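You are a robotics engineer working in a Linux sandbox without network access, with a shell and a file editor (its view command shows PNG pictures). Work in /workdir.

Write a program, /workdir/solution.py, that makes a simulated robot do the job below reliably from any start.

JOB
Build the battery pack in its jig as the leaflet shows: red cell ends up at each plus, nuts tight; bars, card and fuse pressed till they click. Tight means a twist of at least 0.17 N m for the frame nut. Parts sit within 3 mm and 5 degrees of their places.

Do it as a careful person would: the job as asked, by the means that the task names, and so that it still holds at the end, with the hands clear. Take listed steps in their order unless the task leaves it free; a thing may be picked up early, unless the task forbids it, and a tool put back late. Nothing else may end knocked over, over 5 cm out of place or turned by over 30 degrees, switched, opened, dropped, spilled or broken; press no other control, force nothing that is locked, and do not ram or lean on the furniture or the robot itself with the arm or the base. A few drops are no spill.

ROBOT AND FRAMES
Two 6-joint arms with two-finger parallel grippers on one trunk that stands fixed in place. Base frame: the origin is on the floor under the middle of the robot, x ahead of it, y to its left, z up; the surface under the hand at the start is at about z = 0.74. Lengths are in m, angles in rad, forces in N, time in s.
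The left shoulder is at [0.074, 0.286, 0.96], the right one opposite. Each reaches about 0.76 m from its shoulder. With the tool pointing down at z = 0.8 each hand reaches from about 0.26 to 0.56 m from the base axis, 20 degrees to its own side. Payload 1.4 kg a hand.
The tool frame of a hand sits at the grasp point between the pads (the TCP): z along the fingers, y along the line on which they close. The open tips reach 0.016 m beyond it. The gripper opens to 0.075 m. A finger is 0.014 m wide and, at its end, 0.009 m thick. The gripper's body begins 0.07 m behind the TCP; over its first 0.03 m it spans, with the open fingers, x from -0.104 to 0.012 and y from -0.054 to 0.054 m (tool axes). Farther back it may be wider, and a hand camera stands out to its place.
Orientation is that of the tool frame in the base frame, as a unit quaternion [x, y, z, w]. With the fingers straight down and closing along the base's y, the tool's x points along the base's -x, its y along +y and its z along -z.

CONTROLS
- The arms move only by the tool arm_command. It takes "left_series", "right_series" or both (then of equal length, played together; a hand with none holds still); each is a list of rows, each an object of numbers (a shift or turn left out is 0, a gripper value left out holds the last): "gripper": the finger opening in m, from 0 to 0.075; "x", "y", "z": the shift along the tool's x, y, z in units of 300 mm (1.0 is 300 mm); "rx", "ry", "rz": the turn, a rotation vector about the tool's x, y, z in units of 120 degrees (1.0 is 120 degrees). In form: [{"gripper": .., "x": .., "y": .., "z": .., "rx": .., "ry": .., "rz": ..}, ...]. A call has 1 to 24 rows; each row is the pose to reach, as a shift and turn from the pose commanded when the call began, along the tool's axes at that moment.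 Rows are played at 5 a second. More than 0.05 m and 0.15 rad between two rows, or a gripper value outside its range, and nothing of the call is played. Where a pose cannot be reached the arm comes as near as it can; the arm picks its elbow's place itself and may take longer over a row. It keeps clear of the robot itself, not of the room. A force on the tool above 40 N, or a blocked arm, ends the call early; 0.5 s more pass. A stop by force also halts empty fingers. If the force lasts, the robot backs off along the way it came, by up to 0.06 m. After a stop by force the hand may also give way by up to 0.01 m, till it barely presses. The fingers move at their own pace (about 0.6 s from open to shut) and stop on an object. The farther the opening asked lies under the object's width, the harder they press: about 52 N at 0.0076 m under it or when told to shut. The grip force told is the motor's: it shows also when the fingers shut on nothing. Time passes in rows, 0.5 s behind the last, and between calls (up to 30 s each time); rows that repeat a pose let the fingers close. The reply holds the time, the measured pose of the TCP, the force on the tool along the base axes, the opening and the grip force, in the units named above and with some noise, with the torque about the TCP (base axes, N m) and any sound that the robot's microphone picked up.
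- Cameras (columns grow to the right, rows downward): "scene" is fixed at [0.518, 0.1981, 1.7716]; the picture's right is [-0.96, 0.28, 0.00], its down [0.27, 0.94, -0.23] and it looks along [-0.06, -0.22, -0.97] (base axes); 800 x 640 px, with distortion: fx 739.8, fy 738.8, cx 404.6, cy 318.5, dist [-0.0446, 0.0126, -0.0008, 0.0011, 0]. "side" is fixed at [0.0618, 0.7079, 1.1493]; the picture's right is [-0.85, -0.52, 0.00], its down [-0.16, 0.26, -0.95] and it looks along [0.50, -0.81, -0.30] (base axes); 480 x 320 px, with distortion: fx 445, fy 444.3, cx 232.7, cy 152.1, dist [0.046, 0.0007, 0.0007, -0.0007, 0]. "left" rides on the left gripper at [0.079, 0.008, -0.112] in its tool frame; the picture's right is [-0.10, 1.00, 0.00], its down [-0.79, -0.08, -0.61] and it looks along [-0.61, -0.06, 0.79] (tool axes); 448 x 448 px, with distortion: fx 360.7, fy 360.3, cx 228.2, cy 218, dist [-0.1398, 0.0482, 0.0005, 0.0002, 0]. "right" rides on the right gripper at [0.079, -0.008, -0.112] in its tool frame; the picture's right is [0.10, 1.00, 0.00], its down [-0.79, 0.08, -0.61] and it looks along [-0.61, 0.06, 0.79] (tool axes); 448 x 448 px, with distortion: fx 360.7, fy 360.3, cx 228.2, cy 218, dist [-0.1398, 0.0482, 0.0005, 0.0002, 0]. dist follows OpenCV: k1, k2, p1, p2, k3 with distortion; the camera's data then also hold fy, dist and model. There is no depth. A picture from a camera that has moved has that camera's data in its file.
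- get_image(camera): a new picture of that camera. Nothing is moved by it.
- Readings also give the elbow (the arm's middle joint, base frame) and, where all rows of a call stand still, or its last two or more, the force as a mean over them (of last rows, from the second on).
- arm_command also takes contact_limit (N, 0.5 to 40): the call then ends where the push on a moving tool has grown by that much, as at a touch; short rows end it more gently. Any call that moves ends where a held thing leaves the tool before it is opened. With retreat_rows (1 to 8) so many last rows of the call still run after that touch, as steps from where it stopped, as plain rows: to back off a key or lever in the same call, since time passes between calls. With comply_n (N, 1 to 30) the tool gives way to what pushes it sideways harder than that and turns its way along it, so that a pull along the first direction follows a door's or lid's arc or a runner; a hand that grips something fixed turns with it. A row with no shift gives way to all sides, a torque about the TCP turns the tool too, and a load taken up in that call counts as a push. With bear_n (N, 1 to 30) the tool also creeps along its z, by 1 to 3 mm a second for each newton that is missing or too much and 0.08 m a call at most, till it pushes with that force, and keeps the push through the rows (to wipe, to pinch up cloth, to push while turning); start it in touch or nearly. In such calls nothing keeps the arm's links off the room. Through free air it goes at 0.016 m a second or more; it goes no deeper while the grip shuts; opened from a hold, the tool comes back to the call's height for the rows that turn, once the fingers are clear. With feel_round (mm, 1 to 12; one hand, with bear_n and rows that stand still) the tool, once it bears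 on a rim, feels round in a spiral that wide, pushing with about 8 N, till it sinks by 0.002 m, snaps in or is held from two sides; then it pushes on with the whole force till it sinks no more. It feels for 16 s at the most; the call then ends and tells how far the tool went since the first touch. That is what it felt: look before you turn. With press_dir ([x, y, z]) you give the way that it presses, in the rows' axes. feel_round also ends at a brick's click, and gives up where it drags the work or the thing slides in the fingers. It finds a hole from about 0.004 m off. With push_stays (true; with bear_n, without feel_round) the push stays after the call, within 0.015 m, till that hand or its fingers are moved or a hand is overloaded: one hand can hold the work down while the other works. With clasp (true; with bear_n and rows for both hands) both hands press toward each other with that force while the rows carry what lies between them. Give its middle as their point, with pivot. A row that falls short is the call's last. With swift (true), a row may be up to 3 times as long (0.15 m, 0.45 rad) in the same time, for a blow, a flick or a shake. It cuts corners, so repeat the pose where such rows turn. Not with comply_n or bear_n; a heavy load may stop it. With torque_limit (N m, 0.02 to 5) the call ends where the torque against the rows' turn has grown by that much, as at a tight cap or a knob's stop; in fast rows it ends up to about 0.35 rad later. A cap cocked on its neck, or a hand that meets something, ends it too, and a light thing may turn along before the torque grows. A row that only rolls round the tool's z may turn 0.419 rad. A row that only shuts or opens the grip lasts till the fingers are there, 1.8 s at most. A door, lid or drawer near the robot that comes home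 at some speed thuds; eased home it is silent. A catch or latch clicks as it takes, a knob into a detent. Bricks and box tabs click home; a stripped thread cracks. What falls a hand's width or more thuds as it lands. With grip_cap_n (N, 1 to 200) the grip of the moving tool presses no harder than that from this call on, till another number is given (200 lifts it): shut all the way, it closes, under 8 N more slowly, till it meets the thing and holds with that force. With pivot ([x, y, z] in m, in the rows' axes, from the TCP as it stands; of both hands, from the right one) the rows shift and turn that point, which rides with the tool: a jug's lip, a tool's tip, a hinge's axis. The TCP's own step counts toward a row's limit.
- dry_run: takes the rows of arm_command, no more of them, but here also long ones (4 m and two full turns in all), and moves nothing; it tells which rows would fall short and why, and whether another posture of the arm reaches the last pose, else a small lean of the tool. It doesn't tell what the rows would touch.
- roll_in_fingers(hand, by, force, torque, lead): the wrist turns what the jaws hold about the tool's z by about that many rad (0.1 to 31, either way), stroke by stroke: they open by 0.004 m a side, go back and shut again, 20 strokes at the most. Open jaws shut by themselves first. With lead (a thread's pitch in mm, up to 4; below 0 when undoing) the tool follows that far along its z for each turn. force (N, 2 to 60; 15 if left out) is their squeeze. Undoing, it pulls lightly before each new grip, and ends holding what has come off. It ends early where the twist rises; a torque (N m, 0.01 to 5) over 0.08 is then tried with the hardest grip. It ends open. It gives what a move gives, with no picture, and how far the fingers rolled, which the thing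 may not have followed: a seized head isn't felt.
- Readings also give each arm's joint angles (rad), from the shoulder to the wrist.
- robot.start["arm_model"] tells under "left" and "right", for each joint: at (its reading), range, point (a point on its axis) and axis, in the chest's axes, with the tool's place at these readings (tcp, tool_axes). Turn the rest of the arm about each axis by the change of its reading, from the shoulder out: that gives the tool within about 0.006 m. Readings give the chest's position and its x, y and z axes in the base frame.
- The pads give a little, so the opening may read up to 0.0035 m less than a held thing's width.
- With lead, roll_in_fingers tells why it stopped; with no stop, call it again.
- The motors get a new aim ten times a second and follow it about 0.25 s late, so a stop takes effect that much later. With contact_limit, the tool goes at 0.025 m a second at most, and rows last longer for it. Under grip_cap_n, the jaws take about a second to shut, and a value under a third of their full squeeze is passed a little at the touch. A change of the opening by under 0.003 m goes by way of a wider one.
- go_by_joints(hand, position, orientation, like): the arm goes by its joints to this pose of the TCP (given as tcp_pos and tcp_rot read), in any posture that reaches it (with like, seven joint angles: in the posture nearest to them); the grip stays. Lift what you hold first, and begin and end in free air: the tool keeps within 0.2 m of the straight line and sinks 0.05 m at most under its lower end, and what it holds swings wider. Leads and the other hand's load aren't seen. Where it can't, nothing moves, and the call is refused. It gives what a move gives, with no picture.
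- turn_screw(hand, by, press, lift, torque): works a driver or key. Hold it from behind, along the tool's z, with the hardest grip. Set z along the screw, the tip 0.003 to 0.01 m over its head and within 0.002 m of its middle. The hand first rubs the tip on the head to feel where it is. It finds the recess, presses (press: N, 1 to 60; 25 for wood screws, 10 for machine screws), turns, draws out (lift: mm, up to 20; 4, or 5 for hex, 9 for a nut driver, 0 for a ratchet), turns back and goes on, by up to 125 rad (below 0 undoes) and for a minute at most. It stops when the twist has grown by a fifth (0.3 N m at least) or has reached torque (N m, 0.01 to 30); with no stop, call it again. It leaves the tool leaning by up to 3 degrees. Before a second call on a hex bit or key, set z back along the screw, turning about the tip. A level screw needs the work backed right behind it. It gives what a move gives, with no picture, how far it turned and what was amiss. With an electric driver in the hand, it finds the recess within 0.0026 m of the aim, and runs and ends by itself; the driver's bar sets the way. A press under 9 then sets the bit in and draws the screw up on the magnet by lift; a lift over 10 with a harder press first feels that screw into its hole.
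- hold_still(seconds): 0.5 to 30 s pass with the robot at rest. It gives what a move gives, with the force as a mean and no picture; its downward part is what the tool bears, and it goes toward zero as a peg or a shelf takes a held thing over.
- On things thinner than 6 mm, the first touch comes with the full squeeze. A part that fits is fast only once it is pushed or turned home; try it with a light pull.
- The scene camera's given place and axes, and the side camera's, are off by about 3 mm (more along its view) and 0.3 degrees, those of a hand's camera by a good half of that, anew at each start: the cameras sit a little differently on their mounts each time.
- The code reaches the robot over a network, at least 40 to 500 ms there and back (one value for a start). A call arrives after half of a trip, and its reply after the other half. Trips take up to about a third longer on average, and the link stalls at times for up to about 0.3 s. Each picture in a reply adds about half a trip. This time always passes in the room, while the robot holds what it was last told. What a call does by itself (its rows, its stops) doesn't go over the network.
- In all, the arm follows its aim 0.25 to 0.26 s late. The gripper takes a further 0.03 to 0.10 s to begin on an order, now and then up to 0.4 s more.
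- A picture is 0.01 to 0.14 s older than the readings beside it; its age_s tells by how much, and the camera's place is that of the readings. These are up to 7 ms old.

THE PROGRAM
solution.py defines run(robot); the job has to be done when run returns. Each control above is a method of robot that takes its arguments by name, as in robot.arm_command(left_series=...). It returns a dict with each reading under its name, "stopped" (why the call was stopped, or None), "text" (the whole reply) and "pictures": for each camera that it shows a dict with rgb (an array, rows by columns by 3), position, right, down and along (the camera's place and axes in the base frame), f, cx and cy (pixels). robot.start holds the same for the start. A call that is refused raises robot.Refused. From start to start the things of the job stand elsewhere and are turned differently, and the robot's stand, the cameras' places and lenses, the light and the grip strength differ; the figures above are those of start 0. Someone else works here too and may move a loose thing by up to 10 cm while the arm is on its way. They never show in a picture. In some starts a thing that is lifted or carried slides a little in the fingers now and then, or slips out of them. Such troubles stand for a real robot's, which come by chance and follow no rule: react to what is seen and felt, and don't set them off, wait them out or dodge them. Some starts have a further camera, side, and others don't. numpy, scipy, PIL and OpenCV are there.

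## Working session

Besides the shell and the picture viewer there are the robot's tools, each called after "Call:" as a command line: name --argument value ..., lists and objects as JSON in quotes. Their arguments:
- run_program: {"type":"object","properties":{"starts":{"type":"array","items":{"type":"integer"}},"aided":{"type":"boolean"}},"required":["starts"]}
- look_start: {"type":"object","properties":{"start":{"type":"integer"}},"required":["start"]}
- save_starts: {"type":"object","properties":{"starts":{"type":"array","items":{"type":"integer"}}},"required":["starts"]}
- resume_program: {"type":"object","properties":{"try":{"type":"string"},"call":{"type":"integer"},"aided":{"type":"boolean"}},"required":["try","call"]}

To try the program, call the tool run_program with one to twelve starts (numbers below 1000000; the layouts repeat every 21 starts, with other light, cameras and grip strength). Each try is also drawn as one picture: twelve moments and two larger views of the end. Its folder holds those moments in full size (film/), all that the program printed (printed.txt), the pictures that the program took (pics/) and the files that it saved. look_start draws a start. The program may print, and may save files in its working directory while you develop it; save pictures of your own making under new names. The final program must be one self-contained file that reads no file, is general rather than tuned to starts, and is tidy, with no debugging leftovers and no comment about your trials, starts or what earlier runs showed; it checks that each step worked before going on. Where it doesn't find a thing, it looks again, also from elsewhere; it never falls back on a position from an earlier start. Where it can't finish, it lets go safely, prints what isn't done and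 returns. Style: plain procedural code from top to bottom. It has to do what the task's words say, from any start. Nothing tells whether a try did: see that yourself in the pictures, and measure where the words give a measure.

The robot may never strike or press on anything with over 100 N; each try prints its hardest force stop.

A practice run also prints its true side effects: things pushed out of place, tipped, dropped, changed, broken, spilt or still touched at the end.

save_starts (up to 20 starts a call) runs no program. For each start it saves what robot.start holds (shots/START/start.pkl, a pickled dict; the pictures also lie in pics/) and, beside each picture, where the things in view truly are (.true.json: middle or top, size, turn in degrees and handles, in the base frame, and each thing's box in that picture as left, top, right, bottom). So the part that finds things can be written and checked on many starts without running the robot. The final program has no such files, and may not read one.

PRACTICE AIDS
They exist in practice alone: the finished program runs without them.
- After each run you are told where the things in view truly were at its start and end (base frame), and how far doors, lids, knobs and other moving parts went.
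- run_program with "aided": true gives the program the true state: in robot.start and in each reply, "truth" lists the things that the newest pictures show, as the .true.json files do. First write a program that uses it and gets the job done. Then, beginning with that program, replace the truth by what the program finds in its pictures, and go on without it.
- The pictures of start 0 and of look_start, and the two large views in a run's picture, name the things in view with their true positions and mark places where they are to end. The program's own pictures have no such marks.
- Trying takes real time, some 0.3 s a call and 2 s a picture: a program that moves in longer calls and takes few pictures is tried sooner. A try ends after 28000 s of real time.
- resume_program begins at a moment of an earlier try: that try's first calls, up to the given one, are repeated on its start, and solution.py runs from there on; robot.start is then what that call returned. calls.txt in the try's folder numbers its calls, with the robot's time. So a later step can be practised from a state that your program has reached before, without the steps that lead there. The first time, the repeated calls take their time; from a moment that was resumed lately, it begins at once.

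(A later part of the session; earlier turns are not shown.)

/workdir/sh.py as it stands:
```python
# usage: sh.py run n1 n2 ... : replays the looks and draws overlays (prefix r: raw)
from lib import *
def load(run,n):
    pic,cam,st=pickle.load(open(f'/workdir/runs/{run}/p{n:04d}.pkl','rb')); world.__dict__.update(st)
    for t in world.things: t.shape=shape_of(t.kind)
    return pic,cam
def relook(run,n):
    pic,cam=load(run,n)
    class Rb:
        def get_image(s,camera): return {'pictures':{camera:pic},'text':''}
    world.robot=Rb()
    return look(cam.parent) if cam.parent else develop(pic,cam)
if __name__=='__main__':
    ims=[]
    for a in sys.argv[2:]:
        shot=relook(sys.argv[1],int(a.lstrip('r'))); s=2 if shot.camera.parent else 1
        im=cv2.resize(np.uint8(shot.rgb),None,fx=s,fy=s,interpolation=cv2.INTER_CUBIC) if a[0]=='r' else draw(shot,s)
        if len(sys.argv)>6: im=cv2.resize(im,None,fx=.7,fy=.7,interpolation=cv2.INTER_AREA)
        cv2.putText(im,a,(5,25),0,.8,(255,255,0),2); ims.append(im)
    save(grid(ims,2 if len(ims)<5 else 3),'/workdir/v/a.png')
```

```bash
cd /workdir && cat src/i_look.py src/c_filter.py; cat dev/hooks.py dev/short.py dev/exp2.py dev/cfg.py
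```

```text
# ---------------------------------------------------------------- looking

NUDGED = np.array([2.5, 2.5, 0.1, 0.002, 0.002, 0.08])
SLIDES = np.outer([0.05, 0.7, 3], [2, 0.1, 2, 0.004, 0.07, 0.004])
IN_PLAY = np.array([0.5, 0.5, 0.1, 0.001, 0.001, 0.003])


def is_loose(thing):
    return thing.kind not in FIXED and thing.parent.kind != "arm" and not any(seat.done and seat.part is thing for seat in world.seats)


def slide_doubt(shot, thing):
    """How far a held part may have slid: a wider doubt counts only if the part then fits the picture clearly better."""
    before, qualities = world.spread.copy(), []
    for doubt in SLIDES:
        loosen(thing, doubt, PADS)
        result = fit_part(shot, thing)
        qualities.append(result.quality if verdict(result) else 0)
        world.spread = before.copy()
    return SLIDES[np.argmax(np.array(qualities) - (0, 0.1, 0.15))]


def follow(shot, thing):
    """Tracks a part; one that may have moved, and is not seen in its place, is sought a little way round."""
    if thing.parent.kind == "arm":
        loosen(thing, slide_doubt(shot, thing), PADS)
    thing.seen, before = track(shot, thing), world.spread.copy()
    if thing.seen is False and is_loose(thing):
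        loosen(thing, 2 * NUDGED)
        thing.seen = bool(track(shot, thing))
        world.spread = world.spread if thing.seen else before


def lose(thing):
    thing.not_at.append(apply(where(thing), thing.shape.middle))
    thing.found, thing.misses, thing.hunts = False, 0, 0
    for seat in world.seats:
        seat.done &= seat.part is not thing


def look(arm):
    """Takes a picture with a hand's camera, and fits all that it shows."""
    picture = call("get_image", camera=arm.name)["pictures"][arm.name]
    note_pose(arm, camera_pose(picture) @ np.linalg.inv(arm.mount))
    shot = develop(picture, arm.camera)
    if arm.gap > 25 and not arm.held:
        calibrate_camera(shot, arm)
    align(shot)
    for thing in known():
        follow(shot, thing)
        ray = where(arm.camera)[:3, 3] - where(thing)[:3, 3]
        thing.misses = 0 if thing.seen else thing.misses + (thing.seen is False and ray[2] > 0.45 * length(ray))
        if thing.misses > 1 and is_loose(thing):
            lose(thing)
    return shot


def look_from_above():
    return develop(call("get_image", camera="scene")["pictures"]["scene"], world.scene)


def astray(shot):
    """The loose parts that are lost, or that a picture doesn't show in their places."""
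    return [thing for thing in world.things if is_loose(thing)
            and (not thing.found or verdict(fit_part(shot, thing)) is False)]


def search_all(shot, things, ways, qualities):
    """Looks for these parts in so many of their ways of resting; the clearest finds are settled first."""
    for least in qualities:
        for thing in things:
            if not thing.seen:
                search(shot, thing, RESTS[thing.kind][:ways], least)


def hunt():
    """Looks for lost parts with the hands' cameras, first where they were last and then all over the table."""
    lost = [thing for thing in world.things if not thing.found and thing.hunts < 2]
    views = list(lattice((290, 430, 570), np.arange(-420, 421, 140)))
    for thing in lost:
        thing.hunts, thing.seen = thing.hunts + 1, None
    while views and not all(thing.found for thing in lost):
        sought = next(thing for thing in lost if not thing.found)
        homes = homes_of(sought)
        last = sought.not_at[-1] if sought.not_at else where(first(homes[0][0] if homes else "jig"))[:3, 3]
        x, y = views.pop(length(np.array(views) - last[:2]).argmin())
        arm = world.arms[int(y < 0)]
        tool = pointing_down((0.7 * x + 50, y, table_level() + 150), 0, (x - 450) / 10 * DEG)
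        if world.top[map_cells(np.array([x, y]))]:
            travel(arm, tool, 75)
            search_all(look(arm), [thing for thing in lost if not thing.found], None, [1.05])


def survey():
    """Checks the loose parts from above, and finds those that are not where they were."""
    if not astray(look_from_above()):
        return
    for arm in world.arms:
        park(arm)
    shot = look_from_above()
    things = astray(shot)
    for thing in things:
        thing.seen = None
    search_all(shot, things, None, [1.25, 1])
    hunt()
    for arm in world.arms:
        park(arm)
    survey_table(look_from_above())


def set_up(robot):
    """Parks the arms and finds all parts in the scene camera's picture."""
    world.__dict__.update(robot=robot, state=np.zeros(STATES), spread=np.zeros((STATES, STATES)), used=0, nodes=[],
                          top=None, strangers=0, clicks=0, seats=leaflet_steps(),
                          faults=(Trouble, robot.Refused, ValueError, cv2.error))
    world.table = add_node(None, pose((0, 0, 740)), [0, 0, 10, 0, 0, 0])
    world.scene = add_node(None, camera_pose(robot.start["pictures"]["scene"]), [3, 3, 5] + [0.005] * 3, balance=None)
    world.arms = [add_arm("left", 1, robot.start), add_arm("right", -1, robot.start)]
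    kinds = [*FIXED, *sorted((seat.kind for seat in world.seats), key=lambda kind: -shape_of(kind).radius)]
    world.things = [add_node(world.table, np.eye(4), np.zeros(6), kind=kind, shape=shape_of(kind), found=False,
                             seen=None, misses=0, hunts=0, not_at=[]) for kind in kinds]
    for arm in world.arms:
        sweep(arm, np.linspace(joints_for(arm, arm.read), joints_for(arm, park_pose(arm)), 40), 75)
    for _ in range(3):
        if not all(first(kind).found for kind in FIXED):
            find_parts(look_from_above())
    if not first("jig").found:
        hunt()
    if not first("jig").found:
        raise Trouble("the jig is not to be seen")


def find_parts(shot):
    survey_table(shot)
    world.leaflets *= 0
    search_all(shot, [thing for thing in world.things if thing.shape.radius > 60], 1, [0])
    survey_table(shot)
    search_all(shot, world.things, 1, [1.25, 1])
    survey_table(shot)


def get_bearings():
    """Lets each hand look at the table from a few sides, which tells how far off its readings are."""
    x, y, _ = where(first("jig"))[:3, 3]
    for arm in world.arms:
        for ahead, aside, height, yaw, pitch in ((0, 130, 220, -20, 0), (60, 100, 160, -80, 20), (40, 150, 140, 45, 5)):
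            at = (min(x, 380) + ahead, y / 2 + arm.side * aside, table_level() + height)
            travel(arm, pointing_down(at, arm.side * yaw * DEG, pitch * DEG))
            look(arm)

# ---------------------------------------------------------------- the arms

# A finger as it looks: cross-sections in the tool frame, with the far edge x, the thickness and z, and its outline.
FINGER = [(-4.6, 2.5, 15.3), (-17.8, 5.2, 0.7), (-29, 7.4, -12.3), (-55, 18.7, -39.5), (-94, 25, -55), (-94, 28, -63)]
FINGER_OUTLINE = np.array([(-41.1, 1.7, -25.2), (-17.8, 0.1, 0.7), (-4.6, 0.1, 15.2), (5.3, 0.2, 15.4),
                           (6.5, 2.4, 14.8), (6.1, 3.7, 9.5), (6.3, 7.4, -12.3), (6.5, 18.7, -39.5)])
# A finger as it touches things: a stack of blocks, each from which x to which, how thick, and from which z to which.
TIP = 16
FINGER_BLOCKS = [((-7, 7), 9, (5, TIP)), ((-31, 7), 9, (-11, 5)), ((-49, 12), 17.5, (-32.5, -11)),
                 ((-78, 12), 22, (-46.5, -32.5)), ((-104, 12), 28, (-70, -46.5))]
# The hand's body, motor, boom and camera, each as eight corners.
BODY = [lattice((-102, 10), (-54, 54), (-100, -68)), lattice((-84, -10), (-33, 33), (-205, -100)),
        lattice((-10, 79), (-14, 14), (-129, -115)), apply(pose((79, 0, -112), (0, -0.66, 0)), lattice((-12, 12), (-21, 21), (-23, 0)))]


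def hand_blocks(gap):
    """The pieces of a hand as it looks, each as eight corners in the tool frame."""
    blocks = []
    for side in BOTH:
        cuts = [lattice((x, 6.4), side * (gap / 2 + np.array([0, thick])), [z]) for x, thick, z in FINGER]
        blocks += [np.vstack(pair) for pair in zip(cuts, cuts[1:])]
    return blocks + [lattice((-98, 8), (-54, 54), (-100, -63))] + BODY[1:]


def link_moves(arm, joints):
    """How each link is moved from its place in the arm's model, for one or many sets of joint angles."""
    links = [np.eye(4)]
    for axis, point, angles in zip(arm.axes, arm.points, np.moveaxis(joints - arm.at, -1, 0)[..., None, None]):
        twist = np.vstack([np.c_[np.cross(np.eye(3), axis), np.cross(point, axis)], np.zeros(4)])
        links.append(links[-1] @ (np.eye(4) + np.sin(angles) * twist + (1 - np.cos(angles)) * (twist @ twist)))
    return links


def tool_at(arm, joints):
    return link_moves(arm, joints)[-1] @ arm.tool


def motions_at(arm, joints):
    """The motion that each joint gives the tool, column by column."""
    return np.transpose([adjoint(link) @ np.r_[np.cross(point, axis), axis]
                         for link, axis, point in zip(link_moves(arm, joints), arm.axes, arm.points)])


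def bends(arm, tools):
    """The angles between the links that bring the tool to each of these poses."""
    shoulder, upper, fore, neck = arm.links
    x, y, height = np.moveaxis(tools[..., :3, :3] @ arm.wrist + tools[..., :3, 3] - arm.foot, -1, 0)
    swing = np.arctan2(y, x)
    cos, sin = np.cos(swing)[..., None], np.sin(swing)[..., None]
    outward = cos * tools[..., 0, :3] + sin * tools[..., 1, :3]
    sideways = cos * tools[..., 1, :3] - sin * tools[..., 0, :3]
    lean = np.arctan2(outward[..., 2], -tools[..., 2, 2])
    hinge = np.cos(lean)[..., None] * outward + np.sin(lean)[..., None] * tools[..., 2, :3]
    out, up = np.hypot(x, y) - shoulder - neck * np.sin(lean), height + neck * np.cos(lean)
    elbow = np.arccos(np.clip((out ** 2 + up ** 2 - upper ** 2 - fore ** 2) / (2 * upper * fore), -1, 1))
    lift = np.arctan2(out, up) - np.arctan2(fore * np.sin(elbow), upper + fore * np.cos(elbow))
    return np.stack([swing, lift, elbow, np.pi - lean - lift - elbow, np.arcsin(np.clip(sideways[..., 2], -1, 1)),
                     np.arctan2(hinge[..., 1], -hinge[..., 0])], -1)


def joints_for(arm, tools):
    return arm.at + arm.signs * (bends(arm, tools) - arm.bends)


def read_pose(reply, name):
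    return pose(1000 * np.array(reply[name + "_tcp_pos"]), Rotation.from_quat(reply[name + "_tcp_rot"]).as_rotvec())


def camera_pose(picture):
    return pose_of_axes([picture["right"], picture["down"], picture["along"]], 1000 * np.array(picture["position"]))


def add_arm(name, side, start):
    model = start["arm_model"][name]
    used = [i for i, axis in enumerate(model["axis"]) if any(axis)]
    chest = pose_of_axes(start["chest axes"], 1000 * np.array(start["chest position"]))
    axes = np.array(model["axis"])[used] @ chest[:3, :3].T
    points = apply(chest, 1000 * np.array(model["point"])[used])
    tool = chest @ pose_of_axes(model["tool_axes"], 1000 * np.array(model["tcp"]))
    wrist = points[5] + axes[5] * ((points[4] - points[5]) @ axes[5])
    arm = Record(name=name, kind="arm", side=side, axes=axes / length(axes)[:, None], points=points, tool=tool,
                 at=np.array(model["at"])[used], limits=np.array(model["range"])[used].T,
                 foot=np.r_[points[0, :2], points[1, 2]], wrist=apply(np.linalg.inv(tool), wrist),
                 links=(length((points[1] - points[0])[:2]), *length(np.diff([*points[1:4], wrist], axis=0))),
                 read=read_pose(start, name), gap=1000 * start[name + "_finger_gap"], slot=new_slot(18), held=None,
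                 failures=[])
    arm.bends = bends(arm, tool)
    arm.signs = np.sign(np.diag(bends(arm, tool_at(arm, arm.at + 0.01 * np.eye(6))) - arm.bends))
    usual = pointing_down((400, side * 100, 820))
    arm.usual = joints_for(arm, usual)
    world.spread[arm.slot, arm.slot] = np.diag(np.repeat([0.045, 0.012, PLAY], 6) ** 2)
    arm.base = add_node(None, pose(arm.foot), [25] * 3 + [0.02] * 3)
    arm.mount = np.linalg.inv(arm.read) @ camera_pose(start["pictures"][name])
    arm.camera = add_node(arm, arm.mount, [2] * 3 + [0.004] * 3, balance=None)
    slope = (np.linalg.inv(adjoint(usual)) @ locate_hand(arm, usual)[1])[:3]
    correct(slope, np.zeros(3), 8.0 ** 2 * np.eye(3), 1e3 * np.eye(3))
    return arm


# ---------------------------------------------------------------- the filter
# A node is a pose on a parent: the table, a hand or another part. An arm has an offset, a gain
# and some play at each joint, which tell where its hand truly is when it is read somewhere.

STATES = 192
PLAY = 0.003


def new_slot(size):
    world.used += size
    return slice(world.used - size, world.used)


def add_node(parent, local, doubt, kind="node", **fields):
    node = Record(slot=new_slot(6), kind=kind, **fields)
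    world.nodes.append(node)
    settle(node, parent, local, doubt)
    return node


def settle(node, parent, local, doubt, about=None):
    """Puts a node on a parent anew, forgetting what was known of it."""
    node.parent, node.local = parent, local
    world.spread[node.slot] = world.spread[:, node.slot] = 0
    loosen(node, doubt, about)


def loosen(node, doubt, about=None):
    """Adds doubt along and round the parent's axes, about a point that is given in them."""
    if about is None:
        about = apply(node.local, node.shape.middle if hasattr(node, "shape") else np.zeros(3))
    root = adjoint(np.linalg.inv(node.local) @ pose(about)) * doubt
    root[5] *= not is_round(node.kind)
    world.spread[node.slot, node.slot] += root @ root.T


def locate_hand(arm, read):
    joints = joints_for(arm, read)
    zero, gain, play = world.state[arm.slot].reshape(3, 6)
    truly = joints + zero + gain * (joints - arm.usual) + play
    base, slope = locate(arm.base)
    base, motions = base @ pose(-arm.foot), motions_at(arm, truly)
    slope[:, arm.slot] = adjoint(base) @ np.hstack([motions, motions * (joints - arm.usual), motions])
    return base @ tool_at(arm, truly), slope


def locate(node):
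    """A node's pose in the base frame, and how it moves with the filter's states."""
    if node is None:
        return np.eye(4), np.zeros((6, STATES))
    if node.kind == "arm":
        return locate_hand(node, node.read)
    place, slope = locate(node.parent)
    place = place @ node.local
    slope[:, node.slot] += adjoint(place)
    return place, slope


def where(node):
    return locate(node)[0]


def joints_to_reach(arm, targets):
    """The joint angles that the arm reads when its hand is truly at each of these poses."""
    zero, gain, play = world.state[arm.slot].reshape(3, 6)
    joints = joints_for(arm, pose(arm.foot) @ np.linalg.inv(arm.base.local) @ targets)
    return (joints - zero - play + gain * arm.usual) / (1 + gain)


def reading_for(arm, target):
    return tool_at(arm, joints_to_reach(arm, target))


def unsettle(arm, keep=0.3, size=1.7 * PLAY):
    """Forgets how the play in the joints lies, all but a share; a change of the load calls for this."""
    play = slice(arm.slot.stop - 6, arm.slot.stop)
    world.state[play] *= keep
    world.spread[play] *= keep
    world.spread[:, play] *= keep
    world.spread[play, play] += (1 - keep ** 2) * size ** 2 * np.eye(6)


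def note_pose(arm, read):
    """Takes a new reading. The play in the joints is the less known the farther they have moved."""
    keep = np.exp(-np.abs(joints_for(arm, read) - joints_for(arm, arm.read)).max() / 0.25)
    unsettle(arm, keep, PLAY)
    arm.read = read


def correct(slope, found, floor, weight):
    """Takes in a best fit that was found with the prior slope . spread . slope' + floor and this information."""
    link = world.spread @ slope.T
    prior = slope @ link + floor
    world.state += link @ np.linalg.solve(prior, found)
    world.spread -= link @ np.linalg.solve(np.eye(len(found)) + weight @ prior, weight) @ link.T
    world.spread = (world.spread + world.spread.T) / 2
    for node in world.nodes:
        node.local = moved(node.local, world.state[node.slot])
        world.state[node.slot] = 0

import pickle,os,time,traceback
from PIL import Image
np.set_printoptions(linewidth=200,suppress=True,precision=2)
D=Record(n=0,t=0,t0=time.time(),pics=0,cap=3300)
import builtins
LOG=open('log.txt','a',buffering=1)
def print(*a,**k): builtins.print(*a,**{**k,'file':LOG})
def say(*a): print(*a); builtins.print(*a)
def fmt(v): return '['+' '.join(f'{x:.1f}' for x in v)+']'
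def six(v): return fmt(np.asarray(v)*[1,1,1,57.3,57.3,57.3])
class Spy:
    def __init__(s,r): s.r=r; s.start=r.start; s.Refused=r.Refused
    def __getattr__(s,name):
        f=getattr(s.r,name)
        def g(**k):
            if time.time()-D.t0>D.cap: raise SystemError('real-time cap')
            r=f(**k); D.n+=1
            if 'time' in r:
                D.t=r['time']; h=k.get('hand') or ('left' if 'left_series' in k else 'right'); rows=k.get(h+'_series',[])
                std=('time','left','right','chest')
                extra=[l for l in r['text'].split('\n') if not l.startswith(std) or 'hand' in l[:12]]
                last=[rows[-1].get(c,0)*300 for c in 'xyz'] if rows else []
                a=[x for x in world.arms if x.name==h][0]
                print(f"  {D.n} t{D.t:.0f} {name[:4]} {h[0]} n{len(rows)} d{fmt(a.read[:3,:3]@last) if rows else ''} got{fmt(read_pose(r,h)[:3,3]-a.read[:3,3])} F{fmt(r[h+'_wrist_force'])}{' Mz%.2f G%.0f'%(r[h+'_moment'][2],r[h+'_grasp_force']) if 'torque_limit' in k or 'grip_cap_n' in k else ''} gap{r[h+'_finger_gap']*1000:.1f}",{a:b for a,b in k.items() if 'series' not in a} or '',r['stopped'] or '',*extra)
            elif name=='dry_run': print(' ',D.n,'dry',r['text'][:100])
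            return r
        return g
def draw(shot,s=2):
    im=cv2.resize(np.uint8(shot.rgb),None,fx=s,fy=s,interpolation=cv2.INTER_CUBIC)
    pl=placed(known())
    if pl:
        sg=in_sight(shot,where(shot.camera),pl,pl)
        for p in pixels_of(shot,sg.edges[:,:3]): cv2.circle(im,tuple(np.round(((p+.5)*s-.5)*16).astype(int)),9,(255,0,255),-1,cv2.LINE_AA,4)
    return im
def state():
    return {k:v for k,v in world.__dict__.items() if k not in('robot','last','faults')}
def slim():
    for t in world.things: t.__dict__.pop('grips',None); t.__dict__.pop('result',None)
def checkpoint(extra=None):
    slim(); pickle.dump((state(),D.n,extra),open(f'ck{D.n:04d}.pkl','wb')); print('CHECKPOINT',D.n,f'real {time.time()-D.t0:.0f}s')
_develop=develop
def develop(picture,camera):
    shapes=[t.__dict__.pop('shape') for t in world.things]; slim()
    pickle.dump((picture,camera,state()),open(f'p{D.n:04d}.pkl','wb'))
    for t,s in zip(world.things,shapes): t.shape=s
    return _develop(picture,camera)
_look=look
def look(arm):
    before=where(arm); loc=[t.local for t in world.things]
    shot=_look(arm); out=[]
    for t,l in zip(world.things,loc):
        if t.found and t.seen is not None:
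            d=offset(l,t.local); big=length(d[:3])>.4 or t is arm.held
            if big or not t.seen: out.append(f"{t.kind}{'' if t.seen else '!!'} {t.result.support:.2f}/{t.result.colour:.2f}"+(six(d) if big else '') if t.result else t.kind+'!!none')
    print(f'  {D.n} look {arm.name[0]} hand',six(offset(before,where(arm))),' '.join(out))
    return shot
_pick=pick
def pick(leg):
    pit=lambda M:round(np.arctan2(-M[2,0],-M[2,2])/DEG)
    if leg.spot: print(f"PICK w{leg.width:.0f} to {leg.spot.base.kind} lean {offset(leg.spot.local,leg.spot.held)[4]:.2f} {leg.thing.kind} {leg.arm.name} at{fmt(where(leg.thing)[:3,3])} cost {leg.cost:.1f} legs {len(leg.legs)} pitch {pit(where(leg.thing)@leg.grip)}/{pit(pose_of(leg.spot)@leg.grip)} pad{fmt(apply(leg.grip,(0,0,PAD)))}")
    return _pick(leg)
def restore(robot,path):
    st,D.n,extra=pickle.load(open(path,'rb')); world.__dict__.update(st); world.robot=robot
    for t in world.things: t.shape=shape_of(t.kind)
    for s,n in zip(world.seats,leaflet_steps()): s.__dict__.update({k:v for k,v in n.__dict__.items() if k not in ('part','done')})
    return extra
def rel(thing,spot):
    d=offset(pose_of(spot),where(thing)); R=where(spot.base)[:3,:3].T
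    return fmt(R@(where(thing)[:3,3]-pose_of(spot)[:3,3]))+fmt(R@pose_of(spot)[:3,:3]@d[3:]*57.3)
_in=is_in
def is_in(thing,spot,h):
    v=_in(thing,spot,h)
    if getattr(D,'lastin',None)==(D.n,v): return v
    D.lastin=(D.n,v); print(f'      in? {v} {thing.kind} out {standing_out(thing,spot):.1f}',rel(thing,spot)); return v
def traced(name):
    f=globals()[name]
    def g(arm,*a,**o):
        t=arm.held if getattr(D,'held',None) is arm.held else None
        b=t and rel(t,D.spot); f(arm,*a,**o)
        if t: print('      '+name,t.kind,b.split(']')[0]+'] ->',rel(t,D.spot))
    globals()[name]=g
traced('lower'); traced('bear_down')
_lu=line_up
def line_up(arm,spot,aim,rim): D.spot=spot; D.held=arm.held; print('    AIM',fmt(aim),round(rim,1)); return _lu(arm,spot,aim,rim)
_pd0=put_down
def put_down(arm,spot): D.spot=spot; D.held=arm.held; print('PUT',arm.held.kind,fmt(pose_of(spot)[:3,3])); return _pd0(arm,spot)
_pp=plan_press
def plan_press(thing):
    w=_pp(thing); M=where(thing)@w[1]; print('THUMB',thing.kind,w[0].name,'z',M[:3,2],'x',M[:3,0]); return w
_sd=slide_doubt
def slide_doubt(shot,thing):
    d=_sd(shot,thing)
    if d[0]>.5: print('      SLID',thing.kind,d[0])
    return d
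_ch=clear_hands
def clear_hands(): print('CLEAR HANDS'); _ch()
_pd=plan_drag
def plan_drag(thing):
    w=_pd(thing)
    if w: M=where(thing)@w.tool; print('DRAG',w.pressed,thing.kind,w.arm.name,fmt(where(thing)[:3,3]),'shift',fmt(w.shift),'z',M[:3,2],'x',M[:3,0])
    return w
_lose=lose
def lose(thing): print('LOSE',thing.kind,fmt(where(thing)[:3,3])); _lose(thing)
_search=search
def search(shot,thing,turns,least):
    _search(shot,thing,turns,least)
    if D.n>8: print('   search',thing.kind,least,thing.seen,[(round(r[0],2),fmt((where(r[1])@r[2])[:3,3]),round(r[2][2,2],1)) for r in world.last[:2]])
_nt=note_trouble
def note_trouble(trouble):
    if not isinstance(trouble,Trouble): print('EXCEPTION',''.join(traceback.format_exception(trouble)[-4:]))
    print('TROUBLE',end=' '); _nt(trouble)
_att=attempt
def attempt(step,*a):
    _att(step,*a)
    if step is advance and a[0].done:
        D.out.append(f"{a[0].kind[:4]} {D.t-D.last:.0f}"); D.last=D.t; print('SEAT',D.out[-1],f'real {time.time()-D.t0:.0f}')
D.out=[]; D.last=0
_pf=plan_fetch
def plan_fetch(thing):
    w=_pf(thing)
    if w: print('FETCH',thing.kind,w.roll)
    return w
_hm=height_map
D.ghosts=False
def height_map(things):
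    extra=[]
    if D.ghosts and any(t is world.seats[0].part for t in things) and len(things)>5:
        for s in world.seats[9:15]:
            extra.append(Record(kind='x',shape=shape_of(s.kind),parent=world.seats[0].part,local=s.local,slot=slice(STATES-6,STATES)))
    return _hm(list(things)+extra)
def probe():
    front=world.leaflets.argmax(0); cols=np.flatnonzero(world.leaflets.any(0)&(np.abs(MAP_Y)<230))
    y=float(np.clip(-200,MAP_Y[cols[0]]+60,MAP_Y[cols[-1]]-60)); xf=MAP_X[front[int((y-MAP_Y[0])/CELL)]]; arm=world.arms[1]
    say('leaflet front',xf,y,MAP_Y[cols[[0,-1]]])
    for h,p in ((110,55),(160,65),(210,70),(260,75)):
        yaw=np.arctan2(y+286,xf-74); T=pointing_down((xf-50,y,table_level()+h),yaw,p*DEG)@pose((0,0,-TIP))
        travel(arm,T,0); T2=pose((h/1.9+70,0,0))@T
        for _ in range(3):
            r=go(arm,T2,5,contact_limit=4); say('PROBE',h,fmt(apply(where(arm),(0,0,TIP))-(xf,y,table_level())),fmt(arm.force),r['stopped'])
            if length(arm.force)>6 or not r['stopped']: break
        go(arm,T)
_sink=sink_in
def sink_in(arm,spot):
    if D.drop:
        D.drop-=1; j=route(arm,hand_over(arm,spot,60)); n=np.random.default_rng(D.n).integers(3,len(j)*6//10); sweep(arm,j[:n+9])
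        t=arm.held; print('DROP',t.kind,fmt(where(t)[:3,3])); set_fingers(arm,t.width+8); set_fingers(arm,0); check_hold(arm)
    _sink(arm,spot)
_install=install
def install(arm,seat,spot):
    if seat.kind in ('frame','nut') or seat.kind.endswith('bar'):
        if D.drop: sink_in(arm,spot)
        t=arm.held; look(arm); put_down(arm,spare_spot(arm)); seat.done=True; return
    _install(arm,seat,spot)
def fill(*a,**k): return _fill(*a,**k)
def _fill(mask, pixels, value=1): cv2.fillConvexPoly(mask, cv2.convexHull(np.int32(np.round(np.clip(pixels, -9999, 9999)))), value)
def run(robot):
    robot=Spy(robot); k=int(os.getcwd().split('start')[-1]); D.cap=CAP; D.drop=0
    try:
        set_up(robot); get_bearings()
        if k in PROBES: probe()
        for i in [0]+DROPS.get(k,[15,16]):
            seat=world.seats[i]; D.drop=int(k in DROPS and i>0); D.ghosts=i>14 and k not in DROPS
            for _ in range(9):
                if not seat.done: attempt(advance,seat)
            if not seat.done: D.out.append(seat.kind+' FAILED')
        [park(a) for a in world.arms]; look_from_above()
    except SystemError: D.out.append('CAP')
    except Exception: traceback.print_exc(file=__import__('sys').stdout)
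    say(', '.join(D.out),f'real {time.time()-D.t0:.0f}')
_sink1=sink_in
def sink_in(arm,spot):
    thing=arm.held
    if thing.kind in LEANS and spot.base.kind=='holder' and thing.kind not in D.tested:
        D.tested.append(thing.kind); rim=spot.depth+bool(spot.short); r0=ROLLS[thing.kind]
        travel(arm,hand_over(arm,spot,spot.depth+20)); c0=world.clicks
        s=Record(**vars(spot)|{'short':4.5})
        try:
            for k,roll in enumerate([.05,.05] if thing.kind=='card' else [.1,0,.1]):
                ROLLS[thing.kind]=roll; slot_in(arm,s,SHORT_AIMS[(k+1)%3],rim); h1=standing_out(thing,s); look(arm); h2=standing_out(thing,s)
                print(f'TRIAL {thing.kind} {"face" if thing.width<10 else "edge"} roll {roll} aim {SHORT_AIMS[(k+1)%3][0]} n{D.n} h {h1:.1f} {h2:.1f}',rel(thing,s))
                if world.clicks>c0: return
                lift(arm,rim+10-h2)
        finally: ROLLS[thing.kind]=r0
    _sink1(arm,spot)
D.tested=[]
CAP=1500; PROBES=[]; DROPS={}
```

```bash
cd /workdir && cat lg.sh ev.sh; echo; W=210 ./ev.sh 031_start266 | tail -70
```

```text
#!/bin/bash
# lg.sh run [from] [to]
f=/workdir/runs/$1/log.txt; [ -f $f ] || f=/workdir/runs/$1/printed.txt
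sed -e "s/; the commanded pose now lies on the row's line, as far along as the tool got//g; s/the force on the tool changed by as much as was asked/TOUCH/g; s/'grip_cap_n'/cap/; s/'torque_limit'/tl/; s/ {'contact_limit': 5}//; s/; the commanded pose is now the measured one//g; s/, 'press_dir': \[[^]]*\]//; s/stopped in row [0-9]* ([a-z]* hand): //g; s/stops so far: [0-9]*, the hardest at [0-9]* N//; s/np.float64//g; s/ (the readings are from after the stop)//g; s/it sank and bears again, or is held from two sides/SANK/g; s/the [a-z]* tool went since the first touch://; s/the force on the tool passed its limit at/FORCE/g; s/ arm_ / /; s/-0\.0\b/0/g; s/ 0\.0\b/ 0/g" $f | awk -v a=${2:-0} -v b=${3:-99999} '{ if ($1 ~ /^[0-9]+$/) n=$1+0; if (n>=a && n<=b) print }' | cut -c1-${W:-260}
#!/bin/bash
# key events
/workdir/lg.sh $1 $2 $3 | grep -v "^  [0-9]* \(look\|dry\)\|^   search\|CHECKP\|^PROBE" | awk '!/^  [0-9]+ t/ || /bear_n|heard|FORCE|roll|blocked|reach/' | sed "s/ n[0-9]* d\[[^]]*\]//; s/{'contact_limit': 5}//; s/^ *//" | cut -c1-${W:-150} | uniq

lower fuse [-1.3 2.0 16.1] -> [0.2 1.4 9.3][5.7 15.9 0.8]
187 t361 r got[0.2 -1.1 -3.1] F[-0.8 0.3 1.5] gap27.7 {'bear_n': 3} 
bear_down fuse [0.2 1.4 9.3] -> [0.3 0.9 5.9][6.9 15.4 0.8]
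lower fuse [0.3 0 5.7] -> [0.3 1.3 5.6][1.3 16.0 0.1]
in? True fuse out 7.8 [0.4 0.9 6.7][1.4 15.7 0]
PICK w9 to holder lean 0.28 fuse right at[454.8 -412.0 746.8] cost 48.3 legs 1 pitch 5/5 pad[0.0 0 29.0]
202 t383 r got[0.1 -1.3 4.5] F[1.7 -1.9 1.0] gap7.4  FORCE 42 N  FORCE 42 N
TROUBLE the right arm was stopped: FORCE 42 N
CLEAR HANDS
203 t384 r got[0.3 0.1 1.0] F[1.5 -0.3 -4.0] gap7.4  FORCE 41 N  FORCE 41 N
TROUBLE the right arm was stopped: FORCE 41 N
204 t385 r got[-0.1 -0.1 1.5] F[2.2 0.1 -2.9] gap7.4  FORCE 41 N  FORCE 41 N
TROUBLE the right arm was stopped: FORCE 41 N
LOSE fuse [456.8 -414.0 753.1]
PICK w9 to holder lean -0.28 fuse right at[455.4 -411.6 746.5] cost 48.7 legs 1 pitch 5/5 pad[0.0 0 29.0]
222 t422 r got[0.8 1.0 1.8] F[1.2 -1.6 -4.9] gap7.7  FORCE 50 N  FORCE 50 N
TROUBLE the right arm was stopped: FORCE 50 N
CLEAR HANDS
223 t424 r got[0.0 0 0.4] F[1.6 -1.7 -5.7] gap7.7  FORCE 48 N  FORCE 48 N
TROUBLE the right arm was stopped: FORCE 48 N
224 t425 r got[0.0 -0.1 0.4] F[1.6 -0.6 -5.2] gap7.7  FORCE 48 N  FORCE 48 N
TROUBLE the right arm was stopped: FORCE 48 N
LOSE fuse [458.2 -409.2 747.9]
PICK w9 to holder lean 0.28 fuse right at[455.1 -411.8 746.5] cost 51.4 legs 1 pitch 20/20 pad[0.0 0 26.0]
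242 t463 r got[0.2 0 2.9] F[4.0 -2.8 -1.1] gap7.8  FORCE 55 N  FORCE 55 N
TROUBLE the right arm was stopped: FORCE 55 N
CLEAR HANDS
243 t464 r got[0.2 -0.1 -1.4] F[1.2 -1.8 -4.4] gap7.8  FORCE 52 N  FORCE 52 N
TROUBLE the right arm was stopped: FORCE 52 N
244 t465 r got[0.0 0 0.2] F[0.0 -1.1 -4.8] gap7.8  FORCE 47 N  FORCE 47 N
TROUBLE the right arm was stopped: FORCE 47 N
LOSE fuse [457.2 -412.5 747.1]
PICK w9 to holder lean 0.28 fuse right at[455.7 -411.6 746.5] cost 51.8 legs 1 pitch -5/-5 pad[0.0 0 26.0]
262 t501 r got[-0.2 -0.2 1.5] F[2.5 0.5 -5.6] gap7.9  FORCE 49 N  FORCE 49 N
TROUBLE the right arm was stopped: FORCE 49 N
CLEAR HANDS
PUT fuse [454.6 -411.0 746.2]
264 t504 r got[-0.5 0.6 -1.8] F[2.6 1.3 -13.9] gap7.9  FORCE 56 N  FORCE 56 N
TROUBLE the right arm was stopped: FORCE 56 N
265 t505 r got[0.4 -0.1 -1.8] F[1.8 1.3 -5.1] gap7.9  FORCE 42 N  FORCE 42 N
TROUBLE the right arm was stopped: FORCE 42 N
LOSE fuse [456.6 -412.6 747.0]
PICK w9 to holder lean -0.28 fuse right at[456.1 -411.6 746.7] cost 52.5 legs 1 pitch 20/20 pad[0.0 0 26.0]
284 t546 r got[0.3 -0.5 0.9] F[2.0 0.7 -4.1] gap7.6  FORCE 59 N  FORCE 59 N
TROUBLE the right arm was stopped: FORCE 59 N
CLEAR HANDS
285 t547 r got[-0.1 0.4 0.4] F[1.4 -0.8 -4.4] gap7.6  FORCE 40 N  FORCE 40 N
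TROUBLE the right arm was stopped: FORCE 40 N
286 t548 r got[0.1 -0.3 0.5] F[1.9 -0.9 -5.2] gap7.6  FORCE 51 N  FORCE 51 N
TROUBLE the right arm was stopped: FORCE 51 N
LOSE fuse [457.2 -411.0 746.4]
PICK w9 to holder lean -0.28 fuse right at[455.7 -411.6 746.7] cost 56.2 legs 1 pitch -5/-5 pad[0 0 29.0]
306 t594 r got[0.6 0.3 2.2] F[0.4 -2.3 -5.6] gap7.6  FORCE 47 N  FORCE 47 N
TROUBLE the right arm was stopped: FORCE 47 N
CLEAR HANDS
307 t595 r got[0.5 0 1.2] F[3.0 -3.1 -5.0] gap7.6  FORCE 42 N  FORCE 42 N
TROUBLE the right arm was stopped: FORCE 42 N
308 t597 r got[-0.4 0 0.4] F[1.0 -2.3 -5.9] gap7.6  FORCE 41 N  FORCE 41 N
TROUBLE the right arm was stopped: FORCE 41 N
LOSE fuse [457.6 -408.5 749.0]
PICK w9 to holder lean 0.28 fuse right at[455.7 -411.2 746.7] cost 66.2 legs 1 pitch 10/10 pad[0.0 0 26.0]
328 t637 r got[0.5 -0.3 1.3] F[0.8 -0.5 -4.2] gap7.7  FORCE 58 N  FORCE 58 N
TROUBLE the right arm was stopped: FORCE 58 N
CLEAR HANDS
329 t638 r got[0.0 -0.1 0] F[0.9 -0.3 -3.8] gap7.7  FORCE 57 N  FORCE 57 N
TROUBLE the right arm was stopped: FORCE 57 N
330 t639 r got[-0.1 0.3 0.2] F[0.2 -1.1 -4.0] gap7.7  FORCE 44 N  FORCE 44 N
TROUBLE the right arm was stopped: FORCE 44 N
LOSE fuse [456.7 -412.8 746.8]
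hold 120, card 136, fuse FAILED real 1152
```

```bash
cd /workdir && grep -n "force" runs/031_start260/log.txt | grep -v "contact" | cut -c1-260 | head; echo; grep -n "stopped\|force above\|above 40" runs/031_start266/log.txt | cut -c1-260 | head -8
```

```text
334:  271 t442 arm_ r n24 d[-0.0 -5.0 -0.0] got[1.5 -1.2 -0.6] F[-4.1 -0.3 10.1] gap27.7 {'bear_n': 3, 'press_dir': [0.9157412002273287, -0.0960537499931512, 0.3901175865280382]} stopped in row 11 (right hand): the force on the tool passed its limit at 41 N (t
356:  288 t460 arm_ r n24 d[-0.0 -5.0 0.0] got[0.6 -1.3 -1.4] F[0.5 -0.7 6.5] gap27.7 {'bear_n': 3, 'press_dir': [0.920349979763414, -0.10231800339374043, 0.3774744242077845]} stopped in row 10 (right hand): the force on the tool passed its limit at 48 N (the 
369:  296 t469 arm_ r n3 d[-4.2 0.6 -2.5] got[-4.0 -3.3 4.4] F[-1.2 0.5 4.7] gap27.7  stopped in row 3 (right hand): the force on the tool passed its limit at 45 N (the readings are from after the stop); the commanded pose is now the measured one stops so far:
370:TROUBLE the right arm was stopped: stopped in row 3 (right hand): the force on the tool passed its limit at 45 N (the readings are from after the stop); the commanded pose is now the measured one

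35:  35 t100 arm_ r n9 d[0.0 0.1 -11.5] got[-0.3 2.3 -2.8] F[2.0 -0.8 -0.9] gap55.5 {'contact_limit': 5} stopped in row 5 (right hand): the force on the tool changed by as much as was asked; the commanded pose now lies on the row's line, as far along as the to
36:  36 t102 arm_ r n7 d[0.0 0.0 -8.7] got[0.5 2.6 -2.9] F[-0.8 -1.5 2.1] gap55.5 {'contact_limit': 7} stopped in row 6 (right hand): the force on the tool changed by as much as was asked; the commanded pose now lies on the row's line, as far along as the tool
37:  37 t103 arm_ r n5 d[0.0 0.0 -5.9] got[-0.2 0.3 0.0] F[1.1 -2.0 2.0] gap55.5 {'contact_limit': 5} stopped in row 4 (right hand): the force on the tool changed by as much as was asked; the commanded pose now lies on the row's line, as far along as the tool 
73:  66 t155 arm_ r n7 d[-0.0 0.1 -8.9] got[0.7 -0.1 -3.4] F[-1.1 1.8 2.7] gap5.5 {'contact_limit': 5} stopped in row 6 (right hand): the force on the tool changed by as much as was asked; the commanded pose now lies on the row's line, as far along as the tool
74:  67 t156 arm_ r n5 d[-0.0 0.1 -5.5] got[-0.1 0.1 -0.1] F[-0.8 -0.3 1.4] gap5.5 {'contact_limit': 5} stopped in row 4 (right hand): the force on the tool changed by as much as was asked; the commanded pose now lies on the row's line, as far along as the too
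80:  71 t165 arm_ r n8 d[-0.0 0.1 -10.2] got[0.7 -0.7 0.3] F[0.1 0.8 2.5] gap5.5 {'contact_limit': 5} stopped in row 3 (right hand): the force on the tool changed by as much as was asked; the commanded pose now lies on the row's line, as far along as the tool 
81:  72 t166 arm_ r n9 d[-0.0 0.1 -10.5] got[0.1 -0.3 0.0] F[-0.3 1.2 3.4] gap5.5 {'contact_limit': 5} stopped in row 4 (right hand): the force on the tool changed by as much as was asked; the commanded pose now lies on the row's line, as far along as the tool
95:  83 t178 arm_ r n7 d[-0.0 0.1 -8.9] got[2.4 0.7 -2.2] F[0.3 0.9 -1.4] gap5.5 {'contact_limit': 5} stopped in row 5 (right hand): the force on the tool changed by as much as was asked; the commanded pose now lies on the row's line, as far along as the tool 
```

```bash
cd /workdir && W=230 ./lg.sh 031_start266 160 226; cat sh2.py; ls runs/031_start266/ | head -50
```

```text
  160 t314 r n3 d[0.0 0 0] got[-0.3 -1.2 0.4] F[-0.1 -0.6 0.1] gap27.7  
  161 t316 r n4 d[-0.1 -0.3 39.9] got[0.0 -0.1 38.8] F[0.0 0.9 -1.3] gap27.7  
PUT fuse [454.6 -410.8 746.2]
  162 t322 r n24 d[-44.3 -294.4 58.3] got[-43.5 -294.1 60.7] F[-0.3 -0.4 0.6] gap27.7  
  163 t323 r n4 d[0.1 -0.9 -53.4] got[0.5 0.6 -53.3] F[-0.5 -0.1 1.4] gap27.7  
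    AIM [-1.8 0] 12.2
  164 look r hand [-3.1 -1.6 -0.6 0.4 -0.7 0.1] fuse 0.99/0.93[-0.2 0 0.2 0 -0.1 0]
  165 t325 r n3 d[-3.7 -0.2 -17.5] got[-3.7 -1.5 -18.0] F[-0.7 -0.3 1.6] gap27.7  
  166 look r hand [-0.8 1.4 -0.4 -0.2 0 0] fuse 1.00/0.95[-0.2 0 0 0 -0.1 -0.1]
  167 t327 r n2 d[0.4 -0.6 -2.6] got[1.1 -1.0 -3.1] F[-0.8 -0.1 0.6] gap27.7  
  168 t328 r n2 d[-0.7 0.4 0.6] got[-0.1 -0.2 0.1] F[1.1 -0.2 0.1] gap27.7  
  169 t330 r n2 d[-0.6 0.6 0.5] got[-0.3 0.5 0.4] F[1.5 -0.7 -1.6] gap27.7  
  170 t332 r n7 d[0.0 -0.1 -8.8] got[-0.2 -0.4 -4.5] F[-0.9 1.1 -0.1] gap27.7 TOUCH TOUCH
  171 t333 r n4 d[0.0 0 -4.2] got[1.1 0.3 0] F[-0.8 0.1 2.3] gap27.7 {'contact_limit': 7} TOUCH TOUCH
      lower fuse [-2.3 2.4 16.1] -> [-1.4 2.3 11.5][5.6 15.5 1.0]
  172 t339 r n24 d[0.0 -5.0 0] got[0.1 -1.7 0.4] F[-0.7 0.5 -0.2] gap27.7 {'bear_n': 3} 
      bear_down fuse [-1.4 2.3 11.5] -> [-2.3 1.4 11.1][7.1 15.5 1.5]
  173 t340 r n3 d[1.6 2.2 0.3] got[-0.2 0.7 -0.8] F[-0.1 -0.6 -1.1] gap27.7 {'contact_limit': 8} 
  174 t341 r n6 d[0.0 0 -7.3] got[1.1 -1.0 -0.6] F[-2.1 0.5 0.6] gap27.7 TOUCH TOUCH
  175 t343 r n6 d[0.0 0 -6.7] got[2.0 -0.5 -4.3] F[-2.1 0.5 5.2] gap27.7 {'contact_limit': 7} 
      lower fuse [-3.0 -1.8 10.0] -> [0.3 -3.3 5.1][-0.8 16.0 -0.5]
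  176 look r hand [-2.1 -1.4 -1.0 0.2 -0.5 0.1] fuse 0.98/0.93[-0.2 0 0 0 -0.1 0]
      in? False fuse out 8.4 [0.9 -4.6 7.4][-0.7 15.4 -0.8]
  177 t345 r n2 d[0 0.1 13.7] got[-1.8 0.1 8.9] F[-0.2 -1.2 -1.9] gap27.7  
    AIM [-0.6 0] 12.2
  178 look r hand [0.6 0.6 -0.5 -0.1 0.1 0.2] fuse 0.96/0.94[-0.2 0 0 0 -0.1 -0.1]
  179 t347 r n2 d[0.8 3.0 2.7] got[0.5 1.2 2.9] F[-0.6 0.1 0.2] gap27.7  
  180 t348 r n2 d[0.3 1.5 -0.1] got[1.2 0.7 0.8] F[-1.0 0.7 0.1] gap27.7  
  181 look r hand [-0.6 0.9 -0.2 -0.1 0 0] fuse 0.99/0.94[0 0 0 0 -0.1 0]
  182 t350 r n2 d[-0.8 0 -4.1] got[-0.8 0.5 -3.4] F[-2.1 1.1 0.1] gap27.7  
  183 t351 r n2 d[0.1 -0.7 -0.6] got[0.0 -0.8 -1.3] F[-1.2 1.3 1.2] gap27.7  
  184 t352 r n2 d[-0.1 0.2 0.6] got[-1.4 1.6 -1.0] F[1.0 -1.0 -0.5] gap27.7  
  185 t353 r n2 d[1.3 -1.4 1.7] got[1.5 -1.9 1.5] F[-0.7 0.3 -1.9] gap27.7  
  186 t355 r n7 d[0.0 -0.1 -8.9] got[1.5 -0.6 -6.7] F[0.7 0.1 1.0] gap27.7 
      lower fuse [-1.3 2.0 16.1] -> [0.2 1.4 9.3][5.7 15.9 0.8]
  187 t361 r n24 d[0.0 -5.0 0] got[0.2 -1.1 -3.1] F[-0.8 0.3 1.5] gap27.7 {'bear_n': 3} 
      bear_down fuse [0.2 1.4 9.3] -> [0.3 0.9 5.9][6.9 15.4 0.8]
  188 t362 r n3 d[-1.0 2.4 0.2] got[0.2 2.0 -0.1] F[0.5 0.3 1.0] gap27.7 {'contact_limit': 8} 
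  189 t363 r n3 d[0.0 0 -3.1] got[0.1 1.2 0] F[-2.3 1.1 2.9] gap27.7 TOUCH TOUCH
  190 t365 r n3 d[0.0 0 -3.1] got[-0.1 -0.1 -0.1] F[-2.1 0.3 3.3] gap27.7 TOUCH TOUCH
      lower fuse [0.3 0 5.7] -> [0.3 1.3 5.6][1.3 16.0 0.1]
  191 look r hand [-0.9 -0.4 -0.6 0 -0.3 0.1] fuse 0.92/0.91[-0.1 0 0 0 -0.1 0]
      in? True fuse out 7.8 [0.4 0.9 6.7][1.4 15.7 0]
  192 t367 r n3 d[0.0 0 0] got[0.4 -0.3 -0.3] F[0.2 -0.7 -1.0] gap34.4  
  193 t368 r n3 d[-0.1 0.2 24.9] got[0.2 2.1 23.8] F[-0.3 -0.8 -1.3] gap34.4  
  194 look r hand [0.3 -0.7 -0.6 0.2 0 0.2] plus cell!! 0.41/0.65 fuse 0.81/0.93[-0.1 -1.0 0.7 -0.1 0.7 0.1]
PICK w9 to holder lean 0.28 fuse right at[454.8 -412.0 746.8] cost 48.3 legs 1 pitch 5/5 pad[0.0 0 29.0]
  196 t376 r n17 d[7.0 -4.1 22.5] got[6.9 -6.4 23.9] F[0.9 -0.6 1.5] gap22.7  
  197 look r hand [-0.6 -0.1 -0.5 -0.2 0.1 0.4] 
  198 t378 r n4 d[-0.2 1.9 -22.4] got[0.9 3.4 -23.6] F[-0.5 -0.5 0.5] gap22.7  
  199 look r hand [-1.9 -0.7 0.1 0 -0.1 0.2] 
  200 t380 r n3 d[-0.3 0.4 -18.7] got[-0.2 0 -18.0] F[-0.7 -0.8 0.2] gap22.7  
  201 t381 r n3 d[0 0 0] got[2.3 -0.2 0.3] F[0.5 -0.9 0.6] gap7.4  
  202 t383 r n4 d[0 0.3 39.9] got[0.1 -1.3 4.5] F[1.7 -1.9 1.0] gap7.4  FORCE 42 N  FORCE 42 N
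TROUBLE the right arm was stopped: FORCE 42 N
CLEAR HANDS
  203 t384 r n3 d[0 0.2 24.9] got[0.3 0.1 1.0] F[1.5 -0.3 -4.0] gap7.4  FORCE 41 N  FORCE 41 N
TROUBLE the right arm was stopped: FORCE 41 N
  204 t385 r n3 d[0 0.2 24.9] got[-0.1 -0.1 1.5] F[2.2 0.1 -2.9] gap7.4  FORCE 41 N  FORCE 41 N
TROUBLE the right arm was stopped: FORCE 41 N
  205 t387 r n19 d[0.1 -0.4 -51.9] got[-0.3 -0.1 -1.0] F[2.1 -0.3 0.7] gap7.4 TOUCH  TOUCH
LOSE fuse [456.8 -414.0 753.1]
  206 t388 r n3 d[0.0 0 0] got[0.1 0.1 0] F[0.5 0.2 0.2] gap15.0   
  207 t390 r n4 d[0 0.3 39.9] got[-1.2 1.5 37.4] F[0.6 -0.1 -1.2] gap15.0   
  209 t393 r n10 d[-255.4 -104.3 152.6] got[-254.3 -104.9 153.0] F[0.5 -1.6 0.7] gap15.0   
   search fuse 1.25 None [((0.86), '[514.2 -186.9 766.6]', (0.0)), ((0.79), '[291.5 -17.9 763.0]', (0.0))]
   search fuse 1 None [((0.86), '[514.2 -186.9 766.6]', (0.0)), ((0.79), '[291.5 -17.9 763.0]', (0.0))]
  211 t401 r n9 d[147.7 97.7 -90.5] got[146.4 100.1 -89.1] F[-0.1 -0.1 -0.4] gap74.6   
  212 look r hand [-0.9 -0.3 -0.3 0.1 -0.2 0] 
   search fuse 1.05 True [((1.18), '[454.7 -411.0 746.3]', (1.0)), ((0.77), '[339.1 -551.8 744.8]', (0.0))]
  213 t406 r n9 d[-148.1 -98.9 88.5] got[-146.5 -99.2 87.3] F[0.4 0.6 -1.1] gap74.6   
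PICK w9 to holder lean -0.28 fuse right at[455.4 -411.6 746.5] cost 48.7 legs 1 pitch 5/5 pad[0.0 0 29.0]
  215 t414 r n21 d[251.0 101.7 -155.0] got[249.7 97.3 -152.3] F[-0.2 -0.6 1.3] gap23.1   
  216 look r hand [0.8 0.4 -0.8 0.2 0.2 0.4] fuse 0.95/0.86[1.1 0.2 0 0.1 -0.1 0.3]
  217 t416 r n4 d[2.8 5.2 -23.3] got[4.3 4.3 -23.4] F[0.5 -0.9 0.7] gap23.1   
  218 look r hand [-0.3 1.0 -0.4 0 0 0.1] fuse 0.88/0.78[0.4 0.2 0 0.3 -0.8 -0.3]
  219 t418 r n4 d[-0.5 0.3 -20.3] got[1.5 -0.1 -19.8] F[-0.2 -0.4 0.8] gap23.1   
  220 t419 r n2 d[-1.8 -0.2 -0.4] got[-1.6 0.1 -1.2] F[0.8 -1.3 0.6] gap23.1   
  221 t421 r n3 d[0.0 0 0] got[0.4 0 -0.1] F[0.4 0.4 0.2] gap7.7   
  222 t422 r n4 d[-0.1 0.2 39.8] got[0.8 1.0 1.8] F[1.2 -1.6 -4.9] gap7.7  FORCE 50 N  FORCE 50 N
TROUBLE the right arm was stopped: FORCE 50 N
CLEAR HANDS
  223 t424 r n3 d[0 0.1 24.9] got[0.0 0 0.4] F[1.6 -1.7 -5.7] gap7.7  FORCE 48 N  FORCE 48 N
TROUBLE the right arm was stopped: FORCE 48 N
  224 t425 r n3 d[0 0.1 24.9] got[0.0 -0.1 0.4] F[1.6 -0.6 -5.2] gap7.7  FORCE 48 N  FORCE 48 N
TROUBLE the right arm was stopped: FORCE 48 N
  225 t426 r n17 d[0.1 -0.2 -45.3] got[-0.3 0.1 -1.1] F[2.6 -1.4 1.9] gap7.7 TOUCH  TOUCH
LOSE fuse [458.2 -409.2 747.9]
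  226 t428 r n3 d[0.0 0 0] got[0.8 -0.8 0.4] F[0.0 0.4 0.9] gap14.6   
# crops round a part: sh2.py run kind size n...
from sh import *
ims=[]; size=int(sys.argv[3])
for a in sys.argv[4:]:
    shot=relook(sys.argv[1],int(a)); c=[t for t in world.things if t.kind==sys.argv[2]]; t=min(c,key=lambda t:length(where(t)[:3,3]-where(shot.camera.parent or world.table)[:3,3])); s=max(2,round(440/size))
    p=np.clip(pixels_of(shot,apply(where(t),t.shape.middle)[None])[0],size/2,np.array(shot.rgb.shape[1::-1])-size/2); x,y=np.int32((p-size/2)*s)
    raw=cv2.resize(np.uint8(shot.rgb),None,fx=s,fy=s,interpolation=cv2.INTER_CUBIC); ov=draw(shot,s)
    im=np.vstack([i[y:y+size*s,x:x+size*s] for i in (raw,ov)]).copy(); cv2.putText(im,a,(5,25),0,.8,(255,255,0),2); ims.append(im)
save(grid(ims,4),'/workdir/v/a.png')
calls.txt
film
film.png
log.txt
p0003.pkl
p0005.pkl
p0007.pkl
p0009.pkl
p0012.pkl
p0014.pkl
p0016.pkl
p0017.pkl
p0019.pkl
p0021.pkl
p0029.pkl
p0031.pkl
p0041.pkl
p0044.pkl
p0045.pkl
p0047.pkl
p0049.pkl
p0057.pkl
p0062.pkl
p0073.pkl
p0075.pkl
p0078.pkl
p0091.pkl
p0094.pkl
p0099.pkl
p0112.pkl
p0115.pkl
p0119.pkl
p0121.pkl
p0130.pkl
p0131.pkl
p0135.pkl
p0137.pkl
p0143.pkl
p0151.pkl
p0152.pkl
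p0154.pkl
p0156.pkl
p0164.pkl
p0166.pkl
p0176.pkl
p0178.pkl
p0181.pkl
p0191.pkl
p0194.pkl
p0195.pkl
```

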